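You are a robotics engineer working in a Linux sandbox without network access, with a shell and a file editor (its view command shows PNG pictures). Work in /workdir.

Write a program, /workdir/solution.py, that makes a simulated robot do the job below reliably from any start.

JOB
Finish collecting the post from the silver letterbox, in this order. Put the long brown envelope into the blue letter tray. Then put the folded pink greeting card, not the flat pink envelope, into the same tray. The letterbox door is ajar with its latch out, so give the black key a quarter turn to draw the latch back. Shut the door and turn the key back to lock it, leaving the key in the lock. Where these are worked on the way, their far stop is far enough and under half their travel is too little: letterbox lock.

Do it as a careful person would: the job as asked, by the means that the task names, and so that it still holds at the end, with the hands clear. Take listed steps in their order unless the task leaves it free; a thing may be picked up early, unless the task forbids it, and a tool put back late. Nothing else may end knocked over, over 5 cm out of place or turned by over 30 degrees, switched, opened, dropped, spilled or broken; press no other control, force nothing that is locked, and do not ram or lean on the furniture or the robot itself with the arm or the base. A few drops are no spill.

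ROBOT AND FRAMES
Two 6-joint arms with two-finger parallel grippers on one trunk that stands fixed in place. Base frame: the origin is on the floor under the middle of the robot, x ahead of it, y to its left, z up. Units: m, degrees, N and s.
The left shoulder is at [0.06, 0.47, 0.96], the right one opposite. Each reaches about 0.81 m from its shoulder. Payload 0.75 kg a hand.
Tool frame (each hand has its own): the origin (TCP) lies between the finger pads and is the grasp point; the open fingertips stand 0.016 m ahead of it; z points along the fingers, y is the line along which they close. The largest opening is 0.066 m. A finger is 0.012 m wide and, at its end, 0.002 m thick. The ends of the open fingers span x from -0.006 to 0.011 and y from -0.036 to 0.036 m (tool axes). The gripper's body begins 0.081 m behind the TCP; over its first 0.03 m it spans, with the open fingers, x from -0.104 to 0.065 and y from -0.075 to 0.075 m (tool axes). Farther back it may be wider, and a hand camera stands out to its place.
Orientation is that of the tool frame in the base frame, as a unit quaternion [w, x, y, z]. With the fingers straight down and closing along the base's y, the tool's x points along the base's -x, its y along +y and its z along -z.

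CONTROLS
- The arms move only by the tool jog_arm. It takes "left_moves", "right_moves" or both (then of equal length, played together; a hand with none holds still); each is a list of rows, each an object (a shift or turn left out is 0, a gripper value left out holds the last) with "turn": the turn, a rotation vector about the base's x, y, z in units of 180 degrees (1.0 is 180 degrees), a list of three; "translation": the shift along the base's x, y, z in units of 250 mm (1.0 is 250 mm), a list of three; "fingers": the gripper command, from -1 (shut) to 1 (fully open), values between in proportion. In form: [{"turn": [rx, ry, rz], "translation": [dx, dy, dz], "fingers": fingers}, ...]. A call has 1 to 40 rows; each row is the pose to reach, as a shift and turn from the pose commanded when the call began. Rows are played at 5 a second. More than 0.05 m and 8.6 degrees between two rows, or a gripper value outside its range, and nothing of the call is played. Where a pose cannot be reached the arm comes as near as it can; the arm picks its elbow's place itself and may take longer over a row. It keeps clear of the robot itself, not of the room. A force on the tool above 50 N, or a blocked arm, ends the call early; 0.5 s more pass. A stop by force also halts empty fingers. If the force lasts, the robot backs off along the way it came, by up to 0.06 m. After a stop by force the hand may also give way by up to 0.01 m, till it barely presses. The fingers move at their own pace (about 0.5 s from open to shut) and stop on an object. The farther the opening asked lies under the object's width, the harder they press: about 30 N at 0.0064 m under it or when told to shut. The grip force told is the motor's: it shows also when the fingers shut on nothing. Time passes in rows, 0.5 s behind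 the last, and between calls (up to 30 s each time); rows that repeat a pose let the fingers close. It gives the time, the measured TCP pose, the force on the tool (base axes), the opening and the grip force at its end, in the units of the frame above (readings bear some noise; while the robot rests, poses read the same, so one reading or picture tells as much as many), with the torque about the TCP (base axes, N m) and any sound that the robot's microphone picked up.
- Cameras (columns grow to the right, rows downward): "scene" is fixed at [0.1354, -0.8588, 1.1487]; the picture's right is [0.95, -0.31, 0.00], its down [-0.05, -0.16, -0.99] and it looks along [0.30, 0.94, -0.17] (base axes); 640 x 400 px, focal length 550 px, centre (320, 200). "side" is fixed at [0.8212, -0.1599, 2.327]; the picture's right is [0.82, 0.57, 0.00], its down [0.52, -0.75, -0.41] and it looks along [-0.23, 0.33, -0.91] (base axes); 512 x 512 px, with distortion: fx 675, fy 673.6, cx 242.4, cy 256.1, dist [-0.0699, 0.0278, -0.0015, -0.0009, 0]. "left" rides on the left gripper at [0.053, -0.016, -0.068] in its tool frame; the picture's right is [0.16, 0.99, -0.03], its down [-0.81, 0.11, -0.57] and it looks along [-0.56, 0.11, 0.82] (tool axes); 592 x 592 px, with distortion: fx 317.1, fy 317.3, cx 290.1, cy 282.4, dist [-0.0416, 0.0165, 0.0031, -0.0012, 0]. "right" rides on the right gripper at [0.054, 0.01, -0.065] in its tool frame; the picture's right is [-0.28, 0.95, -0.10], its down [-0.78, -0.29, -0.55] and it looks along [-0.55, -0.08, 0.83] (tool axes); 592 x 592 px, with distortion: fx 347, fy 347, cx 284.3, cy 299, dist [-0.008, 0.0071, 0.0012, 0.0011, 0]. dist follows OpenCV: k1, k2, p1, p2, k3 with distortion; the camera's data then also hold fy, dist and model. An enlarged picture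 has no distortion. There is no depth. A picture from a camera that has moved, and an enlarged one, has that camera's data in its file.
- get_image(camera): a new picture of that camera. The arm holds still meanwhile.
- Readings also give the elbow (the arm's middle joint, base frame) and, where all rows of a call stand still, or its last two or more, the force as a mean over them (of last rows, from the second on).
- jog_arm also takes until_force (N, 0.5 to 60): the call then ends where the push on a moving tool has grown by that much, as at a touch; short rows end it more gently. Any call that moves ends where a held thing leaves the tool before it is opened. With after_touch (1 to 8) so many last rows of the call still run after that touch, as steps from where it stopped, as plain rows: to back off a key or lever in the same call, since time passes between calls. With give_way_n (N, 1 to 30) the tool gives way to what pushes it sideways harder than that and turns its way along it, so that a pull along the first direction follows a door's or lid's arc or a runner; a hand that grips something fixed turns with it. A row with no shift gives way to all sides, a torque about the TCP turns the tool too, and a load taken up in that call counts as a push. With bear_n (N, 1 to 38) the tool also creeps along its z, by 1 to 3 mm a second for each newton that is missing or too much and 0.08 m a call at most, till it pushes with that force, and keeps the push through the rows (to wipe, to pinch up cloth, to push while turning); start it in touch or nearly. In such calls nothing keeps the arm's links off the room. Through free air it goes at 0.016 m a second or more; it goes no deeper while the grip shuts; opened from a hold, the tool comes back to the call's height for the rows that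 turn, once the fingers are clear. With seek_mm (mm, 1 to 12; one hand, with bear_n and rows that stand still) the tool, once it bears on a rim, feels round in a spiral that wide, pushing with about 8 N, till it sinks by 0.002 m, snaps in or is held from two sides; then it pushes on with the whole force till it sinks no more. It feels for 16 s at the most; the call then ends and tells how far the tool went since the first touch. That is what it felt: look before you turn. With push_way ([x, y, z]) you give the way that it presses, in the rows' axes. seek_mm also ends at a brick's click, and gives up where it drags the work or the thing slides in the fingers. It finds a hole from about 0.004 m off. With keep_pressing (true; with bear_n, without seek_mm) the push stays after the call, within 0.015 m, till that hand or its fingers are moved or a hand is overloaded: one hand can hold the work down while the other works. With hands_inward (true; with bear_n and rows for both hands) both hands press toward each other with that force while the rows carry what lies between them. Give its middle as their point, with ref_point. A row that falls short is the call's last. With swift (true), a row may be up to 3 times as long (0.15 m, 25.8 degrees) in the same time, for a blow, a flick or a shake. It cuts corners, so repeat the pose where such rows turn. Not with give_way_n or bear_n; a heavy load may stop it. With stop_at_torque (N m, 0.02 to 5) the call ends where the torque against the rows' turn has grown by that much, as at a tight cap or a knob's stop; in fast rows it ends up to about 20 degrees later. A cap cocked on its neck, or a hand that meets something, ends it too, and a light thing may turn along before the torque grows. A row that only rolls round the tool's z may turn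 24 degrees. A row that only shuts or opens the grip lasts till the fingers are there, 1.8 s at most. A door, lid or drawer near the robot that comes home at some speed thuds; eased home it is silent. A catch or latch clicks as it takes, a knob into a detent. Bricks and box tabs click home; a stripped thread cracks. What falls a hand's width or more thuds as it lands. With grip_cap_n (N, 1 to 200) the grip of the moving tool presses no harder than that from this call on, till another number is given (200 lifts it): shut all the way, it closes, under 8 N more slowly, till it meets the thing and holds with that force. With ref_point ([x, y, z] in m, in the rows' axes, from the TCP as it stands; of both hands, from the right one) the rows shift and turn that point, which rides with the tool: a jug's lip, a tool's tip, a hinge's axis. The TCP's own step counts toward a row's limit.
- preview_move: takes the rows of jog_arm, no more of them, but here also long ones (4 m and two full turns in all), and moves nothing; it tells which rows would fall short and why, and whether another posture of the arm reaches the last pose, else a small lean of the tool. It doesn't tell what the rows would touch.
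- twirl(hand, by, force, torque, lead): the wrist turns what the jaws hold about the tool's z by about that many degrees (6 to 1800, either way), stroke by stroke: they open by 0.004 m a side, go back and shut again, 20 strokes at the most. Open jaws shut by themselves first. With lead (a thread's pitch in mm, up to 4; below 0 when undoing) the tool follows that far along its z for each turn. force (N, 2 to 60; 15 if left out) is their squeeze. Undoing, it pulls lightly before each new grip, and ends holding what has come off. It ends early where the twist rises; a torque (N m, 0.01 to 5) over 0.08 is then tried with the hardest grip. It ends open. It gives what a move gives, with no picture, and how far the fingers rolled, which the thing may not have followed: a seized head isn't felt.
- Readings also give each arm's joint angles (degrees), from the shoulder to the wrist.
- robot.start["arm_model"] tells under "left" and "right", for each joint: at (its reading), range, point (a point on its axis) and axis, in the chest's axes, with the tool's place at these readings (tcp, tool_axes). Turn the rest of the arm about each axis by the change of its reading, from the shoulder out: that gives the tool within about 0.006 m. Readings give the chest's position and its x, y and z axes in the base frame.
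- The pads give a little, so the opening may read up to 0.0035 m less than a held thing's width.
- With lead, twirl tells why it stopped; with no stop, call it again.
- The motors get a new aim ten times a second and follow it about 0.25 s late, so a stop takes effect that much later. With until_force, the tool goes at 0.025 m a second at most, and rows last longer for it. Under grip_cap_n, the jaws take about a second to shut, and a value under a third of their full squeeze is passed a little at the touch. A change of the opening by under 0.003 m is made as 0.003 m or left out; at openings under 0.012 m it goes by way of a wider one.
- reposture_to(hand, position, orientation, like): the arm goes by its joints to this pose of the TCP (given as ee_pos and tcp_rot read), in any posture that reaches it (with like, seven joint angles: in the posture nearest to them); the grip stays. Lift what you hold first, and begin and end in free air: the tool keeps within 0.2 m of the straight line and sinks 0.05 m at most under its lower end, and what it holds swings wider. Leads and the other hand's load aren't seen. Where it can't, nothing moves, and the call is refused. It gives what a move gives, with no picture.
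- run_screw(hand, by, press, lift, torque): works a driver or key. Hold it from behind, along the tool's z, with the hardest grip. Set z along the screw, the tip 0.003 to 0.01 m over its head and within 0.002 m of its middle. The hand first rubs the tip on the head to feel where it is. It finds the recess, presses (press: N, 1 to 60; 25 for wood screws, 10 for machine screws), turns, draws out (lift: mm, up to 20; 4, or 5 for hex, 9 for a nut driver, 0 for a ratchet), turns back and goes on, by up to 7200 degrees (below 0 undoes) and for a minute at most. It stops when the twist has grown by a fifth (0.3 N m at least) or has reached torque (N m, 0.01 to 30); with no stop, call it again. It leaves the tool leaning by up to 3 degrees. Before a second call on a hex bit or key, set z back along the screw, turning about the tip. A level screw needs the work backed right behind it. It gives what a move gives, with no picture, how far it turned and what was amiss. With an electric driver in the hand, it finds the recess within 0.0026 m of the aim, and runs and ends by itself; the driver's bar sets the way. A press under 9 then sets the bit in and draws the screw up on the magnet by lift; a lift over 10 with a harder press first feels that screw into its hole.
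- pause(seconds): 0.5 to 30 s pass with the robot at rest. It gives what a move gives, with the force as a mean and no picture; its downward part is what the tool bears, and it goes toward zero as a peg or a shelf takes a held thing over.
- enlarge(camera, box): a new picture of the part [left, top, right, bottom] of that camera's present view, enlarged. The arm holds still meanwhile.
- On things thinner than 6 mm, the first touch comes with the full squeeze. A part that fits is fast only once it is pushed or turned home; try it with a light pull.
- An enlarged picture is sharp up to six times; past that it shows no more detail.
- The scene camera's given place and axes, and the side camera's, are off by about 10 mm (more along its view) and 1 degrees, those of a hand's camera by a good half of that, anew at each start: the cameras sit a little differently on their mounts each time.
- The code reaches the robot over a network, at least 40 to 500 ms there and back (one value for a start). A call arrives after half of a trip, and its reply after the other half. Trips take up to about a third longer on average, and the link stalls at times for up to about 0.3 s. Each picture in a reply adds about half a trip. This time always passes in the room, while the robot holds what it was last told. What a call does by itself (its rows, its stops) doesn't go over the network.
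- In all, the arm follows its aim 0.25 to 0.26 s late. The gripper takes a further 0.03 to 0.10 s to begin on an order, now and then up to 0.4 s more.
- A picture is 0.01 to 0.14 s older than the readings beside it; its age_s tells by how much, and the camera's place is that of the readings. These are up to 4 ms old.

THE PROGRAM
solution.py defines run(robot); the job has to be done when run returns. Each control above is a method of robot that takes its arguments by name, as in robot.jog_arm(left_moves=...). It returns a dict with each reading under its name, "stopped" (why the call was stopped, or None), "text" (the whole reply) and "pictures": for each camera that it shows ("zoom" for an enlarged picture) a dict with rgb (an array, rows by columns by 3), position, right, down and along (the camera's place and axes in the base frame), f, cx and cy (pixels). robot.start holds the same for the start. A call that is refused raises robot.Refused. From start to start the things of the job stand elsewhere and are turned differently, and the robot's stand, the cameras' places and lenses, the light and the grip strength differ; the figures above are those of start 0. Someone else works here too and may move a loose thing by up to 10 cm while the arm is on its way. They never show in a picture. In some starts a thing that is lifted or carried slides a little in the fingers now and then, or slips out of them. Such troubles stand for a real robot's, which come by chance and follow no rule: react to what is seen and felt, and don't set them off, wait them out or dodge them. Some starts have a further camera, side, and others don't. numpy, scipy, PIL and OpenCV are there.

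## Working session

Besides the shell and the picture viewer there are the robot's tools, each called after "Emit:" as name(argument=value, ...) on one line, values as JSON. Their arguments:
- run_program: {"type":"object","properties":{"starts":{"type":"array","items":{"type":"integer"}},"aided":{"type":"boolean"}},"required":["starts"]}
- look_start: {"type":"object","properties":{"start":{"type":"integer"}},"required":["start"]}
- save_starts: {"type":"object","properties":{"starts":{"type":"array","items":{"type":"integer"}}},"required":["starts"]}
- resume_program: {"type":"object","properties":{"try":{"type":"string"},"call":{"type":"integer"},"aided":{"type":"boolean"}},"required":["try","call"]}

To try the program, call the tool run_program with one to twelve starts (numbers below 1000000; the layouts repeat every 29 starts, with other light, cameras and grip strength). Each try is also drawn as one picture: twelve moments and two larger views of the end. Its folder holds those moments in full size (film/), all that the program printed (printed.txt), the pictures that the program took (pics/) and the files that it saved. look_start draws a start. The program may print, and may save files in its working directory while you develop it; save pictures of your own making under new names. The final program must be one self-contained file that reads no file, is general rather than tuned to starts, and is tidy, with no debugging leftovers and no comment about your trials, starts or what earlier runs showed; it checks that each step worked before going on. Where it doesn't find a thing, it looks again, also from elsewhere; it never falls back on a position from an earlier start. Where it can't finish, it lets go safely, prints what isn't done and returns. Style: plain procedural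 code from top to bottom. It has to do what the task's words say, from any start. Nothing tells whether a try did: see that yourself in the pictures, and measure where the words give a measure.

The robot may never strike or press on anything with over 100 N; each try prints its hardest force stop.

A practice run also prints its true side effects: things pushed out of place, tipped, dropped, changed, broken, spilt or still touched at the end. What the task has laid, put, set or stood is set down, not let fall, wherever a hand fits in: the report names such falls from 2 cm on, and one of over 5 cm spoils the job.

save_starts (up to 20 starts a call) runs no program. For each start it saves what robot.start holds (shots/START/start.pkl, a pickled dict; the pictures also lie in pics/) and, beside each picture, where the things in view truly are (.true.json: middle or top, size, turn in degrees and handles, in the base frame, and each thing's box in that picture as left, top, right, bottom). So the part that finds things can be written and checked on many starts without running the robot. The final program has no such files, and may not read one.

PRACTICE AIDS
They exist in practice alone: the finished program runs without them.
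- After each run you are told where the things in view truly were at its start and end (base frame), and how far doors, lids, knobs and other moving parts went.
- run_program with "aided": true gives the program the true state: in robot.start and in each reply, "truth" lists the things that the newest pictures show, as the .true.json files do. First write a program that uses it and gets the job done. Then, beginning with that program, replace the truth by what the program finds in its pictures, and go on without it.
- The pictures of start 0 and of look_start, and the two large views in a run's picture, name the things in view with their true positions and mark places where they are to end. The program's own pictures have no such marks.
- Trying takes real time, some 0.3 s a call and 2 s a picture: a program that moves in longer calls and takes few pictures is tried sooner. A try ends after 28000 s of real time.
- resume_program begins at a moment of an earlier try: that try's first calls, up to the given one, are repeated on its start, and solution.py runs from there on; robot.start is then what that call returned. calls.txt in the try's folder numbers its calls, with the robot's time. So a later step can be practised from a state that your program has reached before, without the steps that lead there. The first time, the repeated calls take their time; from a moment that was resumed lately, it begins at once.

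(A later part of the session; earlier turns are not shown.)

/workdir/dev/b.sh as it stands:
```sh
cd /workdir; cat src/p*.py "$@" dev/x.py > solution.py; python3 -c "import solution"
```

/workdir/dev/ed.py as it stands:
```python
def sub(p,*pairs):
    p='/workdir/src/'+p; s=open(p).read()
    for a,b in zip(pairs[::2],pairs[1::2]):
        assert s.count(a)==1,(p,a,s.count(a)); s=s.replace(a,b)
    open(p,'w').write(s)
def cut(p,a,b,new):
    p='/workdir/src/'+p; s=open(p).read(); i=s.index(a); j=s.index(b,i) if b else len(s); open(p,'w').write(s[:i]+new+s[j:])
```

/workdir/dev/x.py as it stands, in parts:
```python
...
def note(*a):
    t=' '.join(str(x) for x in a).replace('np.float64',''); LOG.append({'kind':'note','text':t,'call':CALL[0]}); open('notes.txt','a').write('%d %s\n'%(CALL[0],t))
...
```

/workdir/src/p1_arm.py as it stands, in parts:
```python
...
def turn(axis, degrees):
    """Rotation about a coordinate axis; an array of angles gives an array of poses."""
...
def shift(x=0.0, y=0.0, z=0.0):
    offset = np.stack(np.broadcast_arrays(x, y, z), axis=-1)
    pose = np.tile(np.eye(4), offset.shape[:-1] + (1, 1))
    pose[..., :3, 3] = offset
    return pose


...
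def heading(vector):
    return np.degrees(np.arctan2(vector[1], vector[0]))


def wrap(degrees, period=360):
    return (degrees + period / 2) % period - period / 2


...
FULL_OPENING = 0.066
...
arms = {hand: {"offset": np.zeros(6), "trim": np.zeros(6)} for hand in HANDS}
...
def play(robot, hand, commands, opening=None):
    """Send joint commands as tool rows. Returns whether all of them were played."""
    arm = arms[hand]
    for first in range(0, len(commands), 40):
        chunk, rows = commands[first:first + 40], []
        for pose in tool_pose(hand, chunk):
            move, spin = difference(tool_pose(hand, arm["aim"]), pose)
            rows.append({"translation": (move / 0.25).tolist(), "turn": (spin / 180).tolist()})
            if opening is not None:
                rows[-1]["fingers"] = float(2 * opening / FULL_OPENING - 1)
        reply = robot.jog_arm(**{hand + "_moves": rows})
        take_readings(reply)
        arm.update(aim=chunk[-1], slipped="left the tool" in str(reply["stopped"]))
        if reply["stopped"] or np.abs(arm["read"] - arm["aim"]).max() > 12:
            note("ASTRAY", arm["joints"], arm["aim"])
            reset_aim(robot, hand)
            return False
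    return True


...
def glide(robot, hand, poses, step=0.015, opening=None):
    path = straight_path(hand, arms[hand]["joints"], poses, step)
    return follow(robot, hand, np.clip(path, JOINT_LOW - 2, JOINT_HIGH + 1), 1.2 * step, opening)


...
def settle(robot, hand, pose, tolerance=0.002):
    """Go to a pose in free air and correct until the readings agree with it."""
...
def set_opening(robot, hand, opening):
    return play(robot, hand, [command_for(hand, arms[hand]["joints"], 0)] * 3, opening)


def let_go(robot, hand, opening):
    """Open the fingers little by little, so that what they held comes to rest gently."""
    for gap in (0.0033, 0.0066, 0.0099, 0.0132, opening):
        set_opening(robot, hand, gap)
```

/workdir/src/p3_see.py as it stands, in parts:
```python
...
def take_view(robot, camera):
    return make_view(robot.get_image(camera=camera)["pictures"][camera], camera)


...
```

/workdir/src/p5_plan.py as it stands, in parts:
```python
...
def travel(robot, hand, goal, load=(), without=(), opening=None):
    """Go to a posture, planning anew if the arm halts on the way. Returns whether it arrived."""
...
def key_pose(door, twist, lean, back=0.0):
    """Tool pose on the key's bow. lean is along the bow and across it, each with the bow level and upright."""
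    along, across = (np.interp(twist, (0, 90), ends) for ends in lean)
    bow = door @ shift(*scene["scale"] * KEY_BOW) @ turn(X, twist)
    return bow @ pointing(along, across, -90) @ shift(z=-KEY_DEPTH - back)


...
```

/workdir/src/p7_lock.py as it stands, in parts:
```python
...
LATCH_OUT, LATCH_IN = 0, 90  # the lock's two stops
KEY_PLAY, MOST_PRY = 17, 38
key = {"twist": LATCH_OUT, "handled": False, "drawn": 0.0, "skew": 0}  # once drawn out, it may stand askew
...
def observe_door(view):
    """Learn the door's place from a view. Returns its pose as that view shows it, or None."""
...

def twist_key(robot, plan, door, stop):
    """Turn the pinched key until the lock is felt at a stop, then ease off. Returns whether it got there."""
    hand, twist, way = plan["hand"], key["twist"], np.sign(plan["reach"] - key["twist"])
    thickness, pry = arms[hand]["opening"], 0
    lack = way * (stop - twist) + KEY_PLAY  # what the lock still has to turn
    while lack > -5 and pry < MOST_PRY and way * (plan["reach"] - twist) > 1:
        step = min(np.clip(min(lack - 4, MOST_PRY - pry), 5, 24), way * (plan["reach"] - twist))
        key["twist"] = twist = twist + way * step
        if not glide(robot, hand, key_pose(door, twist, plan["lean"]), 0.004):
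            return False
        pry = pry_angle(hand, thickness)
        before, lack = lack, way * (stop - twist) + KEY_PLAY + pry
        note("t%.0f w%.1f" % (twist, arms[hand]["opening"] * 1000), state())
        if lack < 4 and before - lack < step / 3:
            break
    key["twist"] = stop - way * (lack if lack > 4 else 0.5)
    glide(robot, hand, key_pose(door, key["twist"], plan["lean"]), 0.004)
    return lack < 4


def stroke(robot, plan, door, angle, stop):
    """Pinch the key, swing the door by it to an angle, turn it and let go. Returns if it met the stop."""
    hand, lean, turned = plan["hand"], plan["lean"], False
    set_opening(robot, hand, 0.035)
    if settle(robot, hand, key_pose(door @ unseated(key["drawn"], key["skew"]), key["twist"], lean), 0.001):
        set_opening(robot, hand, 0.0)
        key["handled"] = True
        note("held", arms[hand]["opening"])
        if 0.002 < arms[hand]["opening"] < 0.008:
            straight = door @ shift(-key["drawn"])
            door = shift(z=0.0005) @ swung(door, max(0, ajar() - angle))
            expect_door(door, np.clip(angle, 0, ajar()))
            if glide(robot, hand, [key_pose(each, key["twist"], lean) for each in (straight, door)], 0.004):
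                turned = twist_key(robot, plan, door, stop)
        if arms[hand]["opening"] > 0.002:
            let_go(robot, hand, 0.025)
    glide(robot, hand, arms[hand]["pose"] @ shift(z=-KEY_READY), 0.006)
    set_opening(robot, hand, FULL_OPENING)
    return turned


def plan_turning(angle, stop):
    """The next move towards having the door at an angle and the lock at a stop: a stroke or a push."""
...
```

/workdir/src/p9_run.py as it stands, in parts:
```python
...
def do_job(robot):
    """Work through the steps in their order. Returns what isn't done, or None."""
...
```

```bash
cd /workdir; python3 - <<'E'
import sys; sys.path.insert(0,'dev')
from ed import *
cut('p1_arm.py','\n\ndef let_go',None,'')
sub('p1_arm.py','''if reply["stopped"] or np.abs''','''if reply["stopped"] or "out of reach" in reply["text"] or np.abs''','''note("ASTRAY", arm["joints"], arm["aim"])''','''note("ASTRAY", arm["joints"], arm["aim"], [l[-75:] for l in reply["text"].split("\\n") if "out of reach" in l])''')
sub('p7_lock.py','''    key["twist"] = stop - way * (lack if lack > 4 else 0.5)
    glide(robot, hand, key_pose(door, key["twist"], plan["lean"]), 0.004)
    return lack < 4
''','''    let_go(robot, plan, door, stop - way * (lack if lack > 4 else 0))
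    return lack < 4
''','''def twist_key(''','''def let_go(robot, plan, door, lock):
    """Open the fingers round the twisted bow, then untwist slowly, so that the key doesn't rattle out."""
    hand, way = plan["hand"], np.sign(plan["reach"] - lock)
    for pry, gap in ((12, 0.0066), (32, 0.011)):
        twist = lock + way * min(KEY_PLAY + pry, abs(plan["reach"] - lock))
        if way * (twist - key["twist"]) > 2:
            glide(robot, hand, key_pose(door, twist, plan["lean"]), 0.004)
        set_opening(robot, hand, gap)
    key["twist"] = lock
    glide(robot, hand, key_pose(door, lock, plan["lean"]), 0.001)


def twist_key(''','then ease off.','then let go.','''        if arms[hand]["opening"] > 0.002:
            let_go(robot, hand, 0.025)
''','''        if arms[hand]["opening"] > 0.002:
            set_opening(robot, hand, 0.025)
''')
E
cat > dev/e16.py <<'E'

def koff():
    K=TRUE['letterbox lock']; k=TRUE['black key']; R=turn(Z,heading(K['axis']))[:3,:3]
    d=(np.array(k['centre'])-K['pivot'])@R*1000
    return d,k['tilt'],wrap(k['yaw']-heading(K['axis']),180)
def ks():
    d,t,y=koff(); return '%.0f,%.0f,%.0f t%s y%.0f'%(*d,t,y)
def run(robot):
    note('EXP job',do_job(robot),ks())
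    rng=np.random.default_rng(int(scene['desk']*1e6))
    plan=plan_turning(0,LATCH_OUT); hand=plan['hand']; al=plan['lean'][0][0]
    travel(robot,hand,plan['joints'][0])
    for n in range(12):
        if koff()[0][0]<-5: break
        across,dz,dx,yaw=[int(rng.choice(o)) for o in ((0,6),(-1,0,1),(0,2),(-6,0,6))]
        lean=((al+yaw,al+yaw),(across,0)); plan['lean']=lean
        settle(robot,hand,key_pose(scene['door'],0,lean,KEY_READY),0.003); door=observe_door(take_view(robot,hand))
        if door is None: break
        set_opening(robot,hand,0.035)
        settle(robot,hand,key_pose(door,0,lean),0.001); set_opening(robot,hand,0.0)
        door=door@shift(dx/1000,0,dz/1000); key['twist']=-25
        glide(robot,hand,key_pose(door,-25,lean),0.004); a=ks()
        let_go(robot,plan,door,0); b=ks(); set_opening(robot,hand,0.025)
        glide(robot,hand,arms[hand]['pose']@shift(z=-KEY_READY),0.008); set_opening(robot,hand,FULL_OPENING)
        note('EXP',across,dz,dx,yaw,'|',a,'|',b,'|',ks(),'KICK'*int(koff()[0][0]<-5))
E
sh dev/b.sh dev/e16.py
```

```text
(no output)
```

Emit:
run_program(starts=[122,205,126,119], aided=true)

```text
start 122: the program ran to its end; ended at 381 s after 166 calls; force stops 0; side effects: brown envelope was let fall 4 cm into its place; picture: runs/037_start122/film.png
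truly, at the start (base frame, m): brown envelope middle [0.506, -0.494, 0.988], turned -141.0 degrees; in tray middle [0.652, -0.117, 0.734], turned 48.0 degrees; greeting card middle [0.263, -0.233, 0.775], turned -168.0 degrees; letterbox lock middle [0.372, -0.462, 0.842], turned to 0.0 degrees (shut 0.0, open 90.0); letterbox door middle [0.433, -0.439, 0.837], turned to 25.0 degrees (shut 0.0, open 112.0); black key middle [0.376, -0.445, 0.842], turned -76.0 degrees; letterbox middle [0.477, -0.505, 0.845], turned -141.0 degrees
truly, at the end (base frame, m): brown envelope middle [0.668, -0.148, 0.707], turned -36.0 degrees; in tray middle [0.65, -0.109, 0.734], turned 47.0 degrees; greeting card middle [0.667, -0.108, 0.735], turned 86.0 degrees; letterbox lock middle [0.413, -0.529, 0.842], turned to 0.0 degrees (shut 0.0, open 90.0); letterbox door middle [0.453, -0.478, 0.837], turned to 0.2 degrees (shut 0.0, open 112.0); black key middle [0.404, -0.511, 0.841], turned -44.0 degrees; letterbox middle [0.485, -0.508, 0.845], turned -134.0 degrees; rubber stamp middle [0.505, -0.705, 0.74], turned -142.0 degrees; desk calendar middle [0.701, -0.558, 0.765], turned 23.0 degrees; ink pad middle [0.161, -0.735, 0.71], turned -170.0 degrees
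truly, parts that move: letterbox lock turns from 0 (shut) to 90 (open) degrees: 0 at the start, 0 to 90 on the way, 0 at the end; letterbox door turns from 0 (shut) to 112 (open) degrees: 25 at the start, -0 to 25 on the way, 0.2 at the end

start 205: the program ran to its end; ended at 342 s after 148 calls; force stops 0; side effects: none; picture: runs/037_start205/film.png
truly, at the start (base frame, m): brown envelope middle [0.435, 0.487, 0.975], turned -48.0 degrees; in tray middle [0.148, 0.662, 0.725], turned 143.0 degrees; greeting card middle [0.309, 0.054, 0.765], turned -91.0 degrees; letterbox lock middle [0.408, 0.354, 0.831], turned to 0.0 degrees (shut 0.0, open 90.0); letterbox door middle [0.383, 0.413, 0.826], turned to 25.0 degrees (shut 0.0, open 112.0); black key middle [0.391, 0.357, 0.831], turned 17.0 degrees; letterbox middle [0.446, 0.459, 0.834], turned -48.0 degrees
truly, at the end (base frame, m): brown envelope middle [0.165, 0.633, 0.698], turned -130.0 degrees; in tray middle [0.148, 0.662, 0.725], turned 143.0 degrees; greeting card middle [0.223, 0.695, 0.725], turned -120.0 degrees; letterbox lock middle [0.457, 0.395, 0.831], turned to 0.0 degrees (shut 0.0, open 90.0); letterbox door middle [0.41, 0.439, 0.826], turned to 0.2 degrees (shut 0.0, open 112.0); black key middle [0.431, 0.386, 0.829], turned 29.0 degrees; letterbox middle [0.442, 0.468, 0.834], turned -49.0 degrees; rubber stamp middle [0.627, 0.307, 0.731], turned -67.0 degrees; ink pad middle [0.682, 0.112, 0.701], turned -59.0 degrees
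truly, parts that move: letterbox lock turns from 0 (shut) to 90 (open) degrees: 0 at the start, 0 to 90 on the way, 0 at the end; letterbox door turns from 0 (shut) to 112 (open) degrees: 25 at the start, -0 to 25 on the way, 0.2 at the end

start 126: the program ran to its end; ended at 292 s after 129 calls; force stops 0; side effects: none; picture: runs/037_start126/film.png
truly, at the start (base frame, m): brown envelope middle [0.483, 0.452, 0.94], turned -50.0 degrees; in tray middle [0.161, 0.649, 0.7], turned 159.0 degrees; greeting card middle [0.267, 0.201, 0.738], turned -93.0 degrees; letterbox lock middle [0.454, 0.326, 0.802], turned to 0.0 degrees (shut 0.0, open 90.0); letterbox door middle [0.431, 0.384, 0.797], turned to 25.0 degrees (shut 0.0, open 112.0); black key middle [0.438, 0.329, 0.801], turned 15.0 degrees; letterbox middle [0.493, 0.426, 0.805], turned -50.0 degrees
truly, at the end (base frame, m): brown envelope middle [0.144, 0.605, 0.674], turned -111.0 degrees; in tray middle [0.161, 0.649, 0.7], turned 159.0 degrees; greeting card middle [0.153, 0.614, 0.7], turned 164.0 degrees; letterbox lock middle [0.499, 0.361, 0.802], turned to 0.0 degrees (shut 0.0, open 90.0); letterbox door middle [0.454, 0.404, 0.797], turned to 0.0 degrees (shut 0.0, open 112.0); black key middle [0.478, 0.355, 0.801], turned 36.0 degrees; letterbox middle [0.485, 0.43, 0.805], turned -49.0 degrees; ink pad middle [0.671, 0.126, 0.677], turned -104.0 degrees; rubber stamp middle [0.765, 0.436, 0.706], turned 2.0 degrees
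truly, parts that move: letterbox lock turns from 0 (shut) to 90 (open) degrees: 0 at the start, 0 to 90 on the way, 0 at the end; letterbox door turns from 0 (shut) to 112 (open) degrees: 25 at the start, -0 to 25 on the way, 0 at the end

start 119: the program ran to its end; ended at 558 s after 255 calls; force stops 0; side effects: none; picture: runs/037_start119/film.png
truly, at the start (base frame, m): brown envelope middle [0.361, 0.642, 1.054], turned -41.0 degrees; in tray middle [0.08, 0.86, 0.785], turned 129.0 degrees; greeting card middle [0.459, 0.184, 0.828], turned -38.0 degrees; letterbox lock middle [0.353, 0.496, 0.899], turned to 0.0 degrees (shut 0.0, open 90.0); letterbox door middle [0.318, 0.556, 0.894], turned to 25.0 degrees (shut 0.0, open 112.0); black key middle [0.335, 0.496, 0.899], turned 24.0 degrees; letterbox middle [0.378, 0.614, 0.902], turned -41.0 degrees
truly, at the end (base frame, m): brown envelope middle [0.119, 0.879, 0.756], turned 25.0 degrees; in tray middle [0.08, 0.86, 0.785], turned 129.0 degrees; greeting card middle [0.138, 0.878, 0.785], turned -45.0 degrees; letterbox lock middle [0.414, 0.534, 0.899], turned to 0.0 degrees (shut 0.0, open 90.0); letterbox door middle [0.354, 0.569, 0.894], turned to 0.0 degrees (shut 0.0, open 112.0); black key middle [0.392, 0.519, 0.898], turned 47.0 degrees; letterbox middle [0.381, 0.606, 0.902], turned -36.0 degrees; rubber stamp middle [0.686, 0.608, 0.792], turned 9.0 degrees; ink pad middle [0.665, 0.294, 0.759], turned -49.0 degrees
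truly, parts that move: letterbox lock turns from 0 (shut) to 90 (open) degrees: 0 at the start, 0 to 90 on the way, 0 at the end; letterbox door turns from 0 (shut) to 112 (open) degrees: 25 at the start, -0 to 25 on the way, 0 at the end; letter scale tare button slides from 0 (shut) to 2 (open) mm: -0 at the start, -0 to -0 on the way, -0 at the end; top drawer slides from 0 (shut) to 393 (open) mm: 0 at the start, 0 to 0 on the way, 0 at the end
```

```bash
cd /workdir && for s in 122 205 126 119; do echo == $s; grep -E "EXP|PUSH|STOP|ASTRAY" runs/037_start$s/notes.txt; done
```

```text
== 122
80 STOP stopped in row 2 (right hand): the held thing left the tool; the commanded pose is now the measured one
80 ASTRAY [ 39.  46. 124. 105. -96.  35.] [ 39.  47. 127. 102. -98.  -3.] []
106 STOP stopped in row 6 (right hand): the held thing left the tool; the commanded pose is now the measured one
106 ASTRAY [  34.   42.  140.   81.  -90. -119.] [ 34.  41. 141.  82. -91. -85.] []
160 STOP stopped in row 6 (right hand): the held thing left the tool; the commanded pose is now the measured one
160 ASTRAY [ 32.  41. 137. -95.  88.  60.] [ 31.  36. 140. -96.  84.  91.] []
165 EXP job None -6,-1,-1 t2 y0
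== 205
109 STOP stopped in row 8 (left hand): the held thing left the tool; the commanded pose is now the measured one
109 ASTRAY [ -44.   45.  131.  -73.  -88. -111.] [-43.  38. 132. -77. -81. -82.] []
117 EXP job None -3,-0,0 t2 y2
129 STOP stopped in row 4 (left hand): the held thing left the tool; the commanded pose is now the measured one
129 ASTRAY [-45.  46. 121.  93.  89.  64.] [-44.  45. 122.  91.  89. 102.] []
133 EXP 0 1 2 -6 | -2,-1,0 t20 y1 | -2,1,0 t1 y-2 | -2,1,0 t2 y-2 
144 STOP stopped in row 6 (left hand): the held thing left the tool; the commanded pose is now the measured one
144 ASTRAY [-45.  44. 120.  87.  87.  76.] [-45.  47. 118.  86.  91. 104.] []
148 EXP 0 -1 0 0 | -2,1,0 t20 y-1 | -7,1,0 t5 y-4 | -14,3,-2 t6 y-12 KICK
== 126
76 STOP stopped in row 7 (left hand): the held thing left the tool; the commanded pose is now the measured one
76 ASTRAY [-45.  56. 117. -72. -93.  36.] [-46.  56. 114. -77. -94.  11.] []
112 EXP job None -2,1,-1 t2 y-2
125 STOP stopped in row 6 (left hand): the held thing left the tool; the commanded pose is now the measured one
125 ASTRAY [-44.  54. 109.  95.  89.  75.] [-43.  53. 109.  95.  89. 110.] []
129 EXP 0 0 2 -6 | -3,-0,0 t21 y-2 | -9,1,-1 t3 y-5 | -8,2,-1 t3 y-5 KICK
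== 119
47 ASTRAY [ 57. -52.  92. -30.  61.  13.] [100. -18. 123. -56.  56. -23.] ["m can't take that pose from this posture; short by 0.021 m and 4.0 degrees)"]
84 STOP stopped in row 8 (left hand): the held thing left the tool; the commanded pose is now the measured one
84 ASTRAY [-32.  28. 156. -74. -92.  20.] [-32.  27. 156. -74. -91.  -8.] []
117 EXP job None -3,0,0 t6 y-3
130 STOP stopped in row 7 (left hand): the held thing left the tool; the commanded pose is now the measured one
130 ASTRAY [-29.  29. 142.  96.  89.  69.] [-29.  27. 142.  95.  89.  94.] []
134 EXP 0 -1 2 0 | -3,1,0 t15 y-2 | -2,-0,0 t9 y1 | -2,-0,0 t2 y1 
145 STOP stopped in row 5 (left hand): the held thing left the tool; the commanded pose is now the measured one
145 ASTRAY [-30.  26. 140.  90.  87.  71.] [-29.  29. 138.  89.  91.  98.] []
149 EXP 0 1 2 6 | -3,1,0 t19 y1 | -3,0,0 t6 y-3 | -3,0,0 t2 y-2 
162 STOP stopped in row 7 (left hand): the held thing left the tool; the commanded pose is now the measured one
162 ASTRAY [-29.  24. 147.  99.  84.  73.] [-29.  22. 145.  95.  83.  97.] []
166 EXP 6 -1 0 0 | -2,1,0 t19 y-2 | -2,-0,0 t6 y-1 | -3,0,0 t2 y-1 
177 STOP stopped in row 5 (left hand): the held thing left the tool; the commanded pose is now the measured one
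177 ASTRAY [-29.  26. 142.  92.  86.  69.] [-30.  29. 141.  91.  90.  95.] []
181 EXP 0 -1 2 6 | -3,0,0 t19 y-0 | -2,-0,0 t10 y-1 | -2,-0,0 t2 y-0 
194 STOP stopped in row 7 (left hand): the held thing left the tool; the commanded pose is now the measured one
194 ASTRAY [-28.  23. 148. 100.  84.  72.] [-28.  21. 145.  96.  83.  98.] []
198 EXP 6 1 2 0 | -2,-0,0 t18 y-1 | -3,-1,0 t5 y1 | -3,-1,0 t2 y1 
209 STOP stopped in row 9 (left hand): the held thing left the tool; the commanded pose is now the measured one
209 ASTRAY [-29.  21. 145.  94.  81.  80.] [-29.  24. 142.  91.  84.  99.] []
213 EXP 6 -1 2 6 | -3,0,0 t19 y-2 | -3,0,0 t2 y-2 | -3,0,0 t2 y-1 
227 EXP 0 1 2 0 | -3,0,0 t20 y-2 | -3,0,0 t2 y-0 | -3,0,0 t2 y-0 
241 EXP 0 1 0 0 | -3,0,0 t19 y0 | -3,0,0 t2 y-1 | -3,0,0 t2 y-1 
255 EXP 0 0 2 6 | -3,1,0 t19 y-2 | -12,1,-1 t4 y-7 | -12,1,-1 t4 y-7 KICK
```

```bash
cd /workdir && wc -l src/*.py && ls runs | tail -20
```

```text
  282 src/p1_arm.py
  128 src/p2_shapes.py
  300 src/p3_see.py
  132 src/p4_things.py
  307 src/p5_plan.py
  254 src/p6_post.py
  218 src/p7_lock.py
   29 src/p9_run.py
 1650 total
029_start127
029_start144
029_start205
029_start206
030_start205
031_start122
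031_start126
031_start205
032_start205
033_start119
033_start122
033_start126
033_start205
034_start205
035_start205
036_start205
037_start119
037_start122
037_start126
037_start205
```

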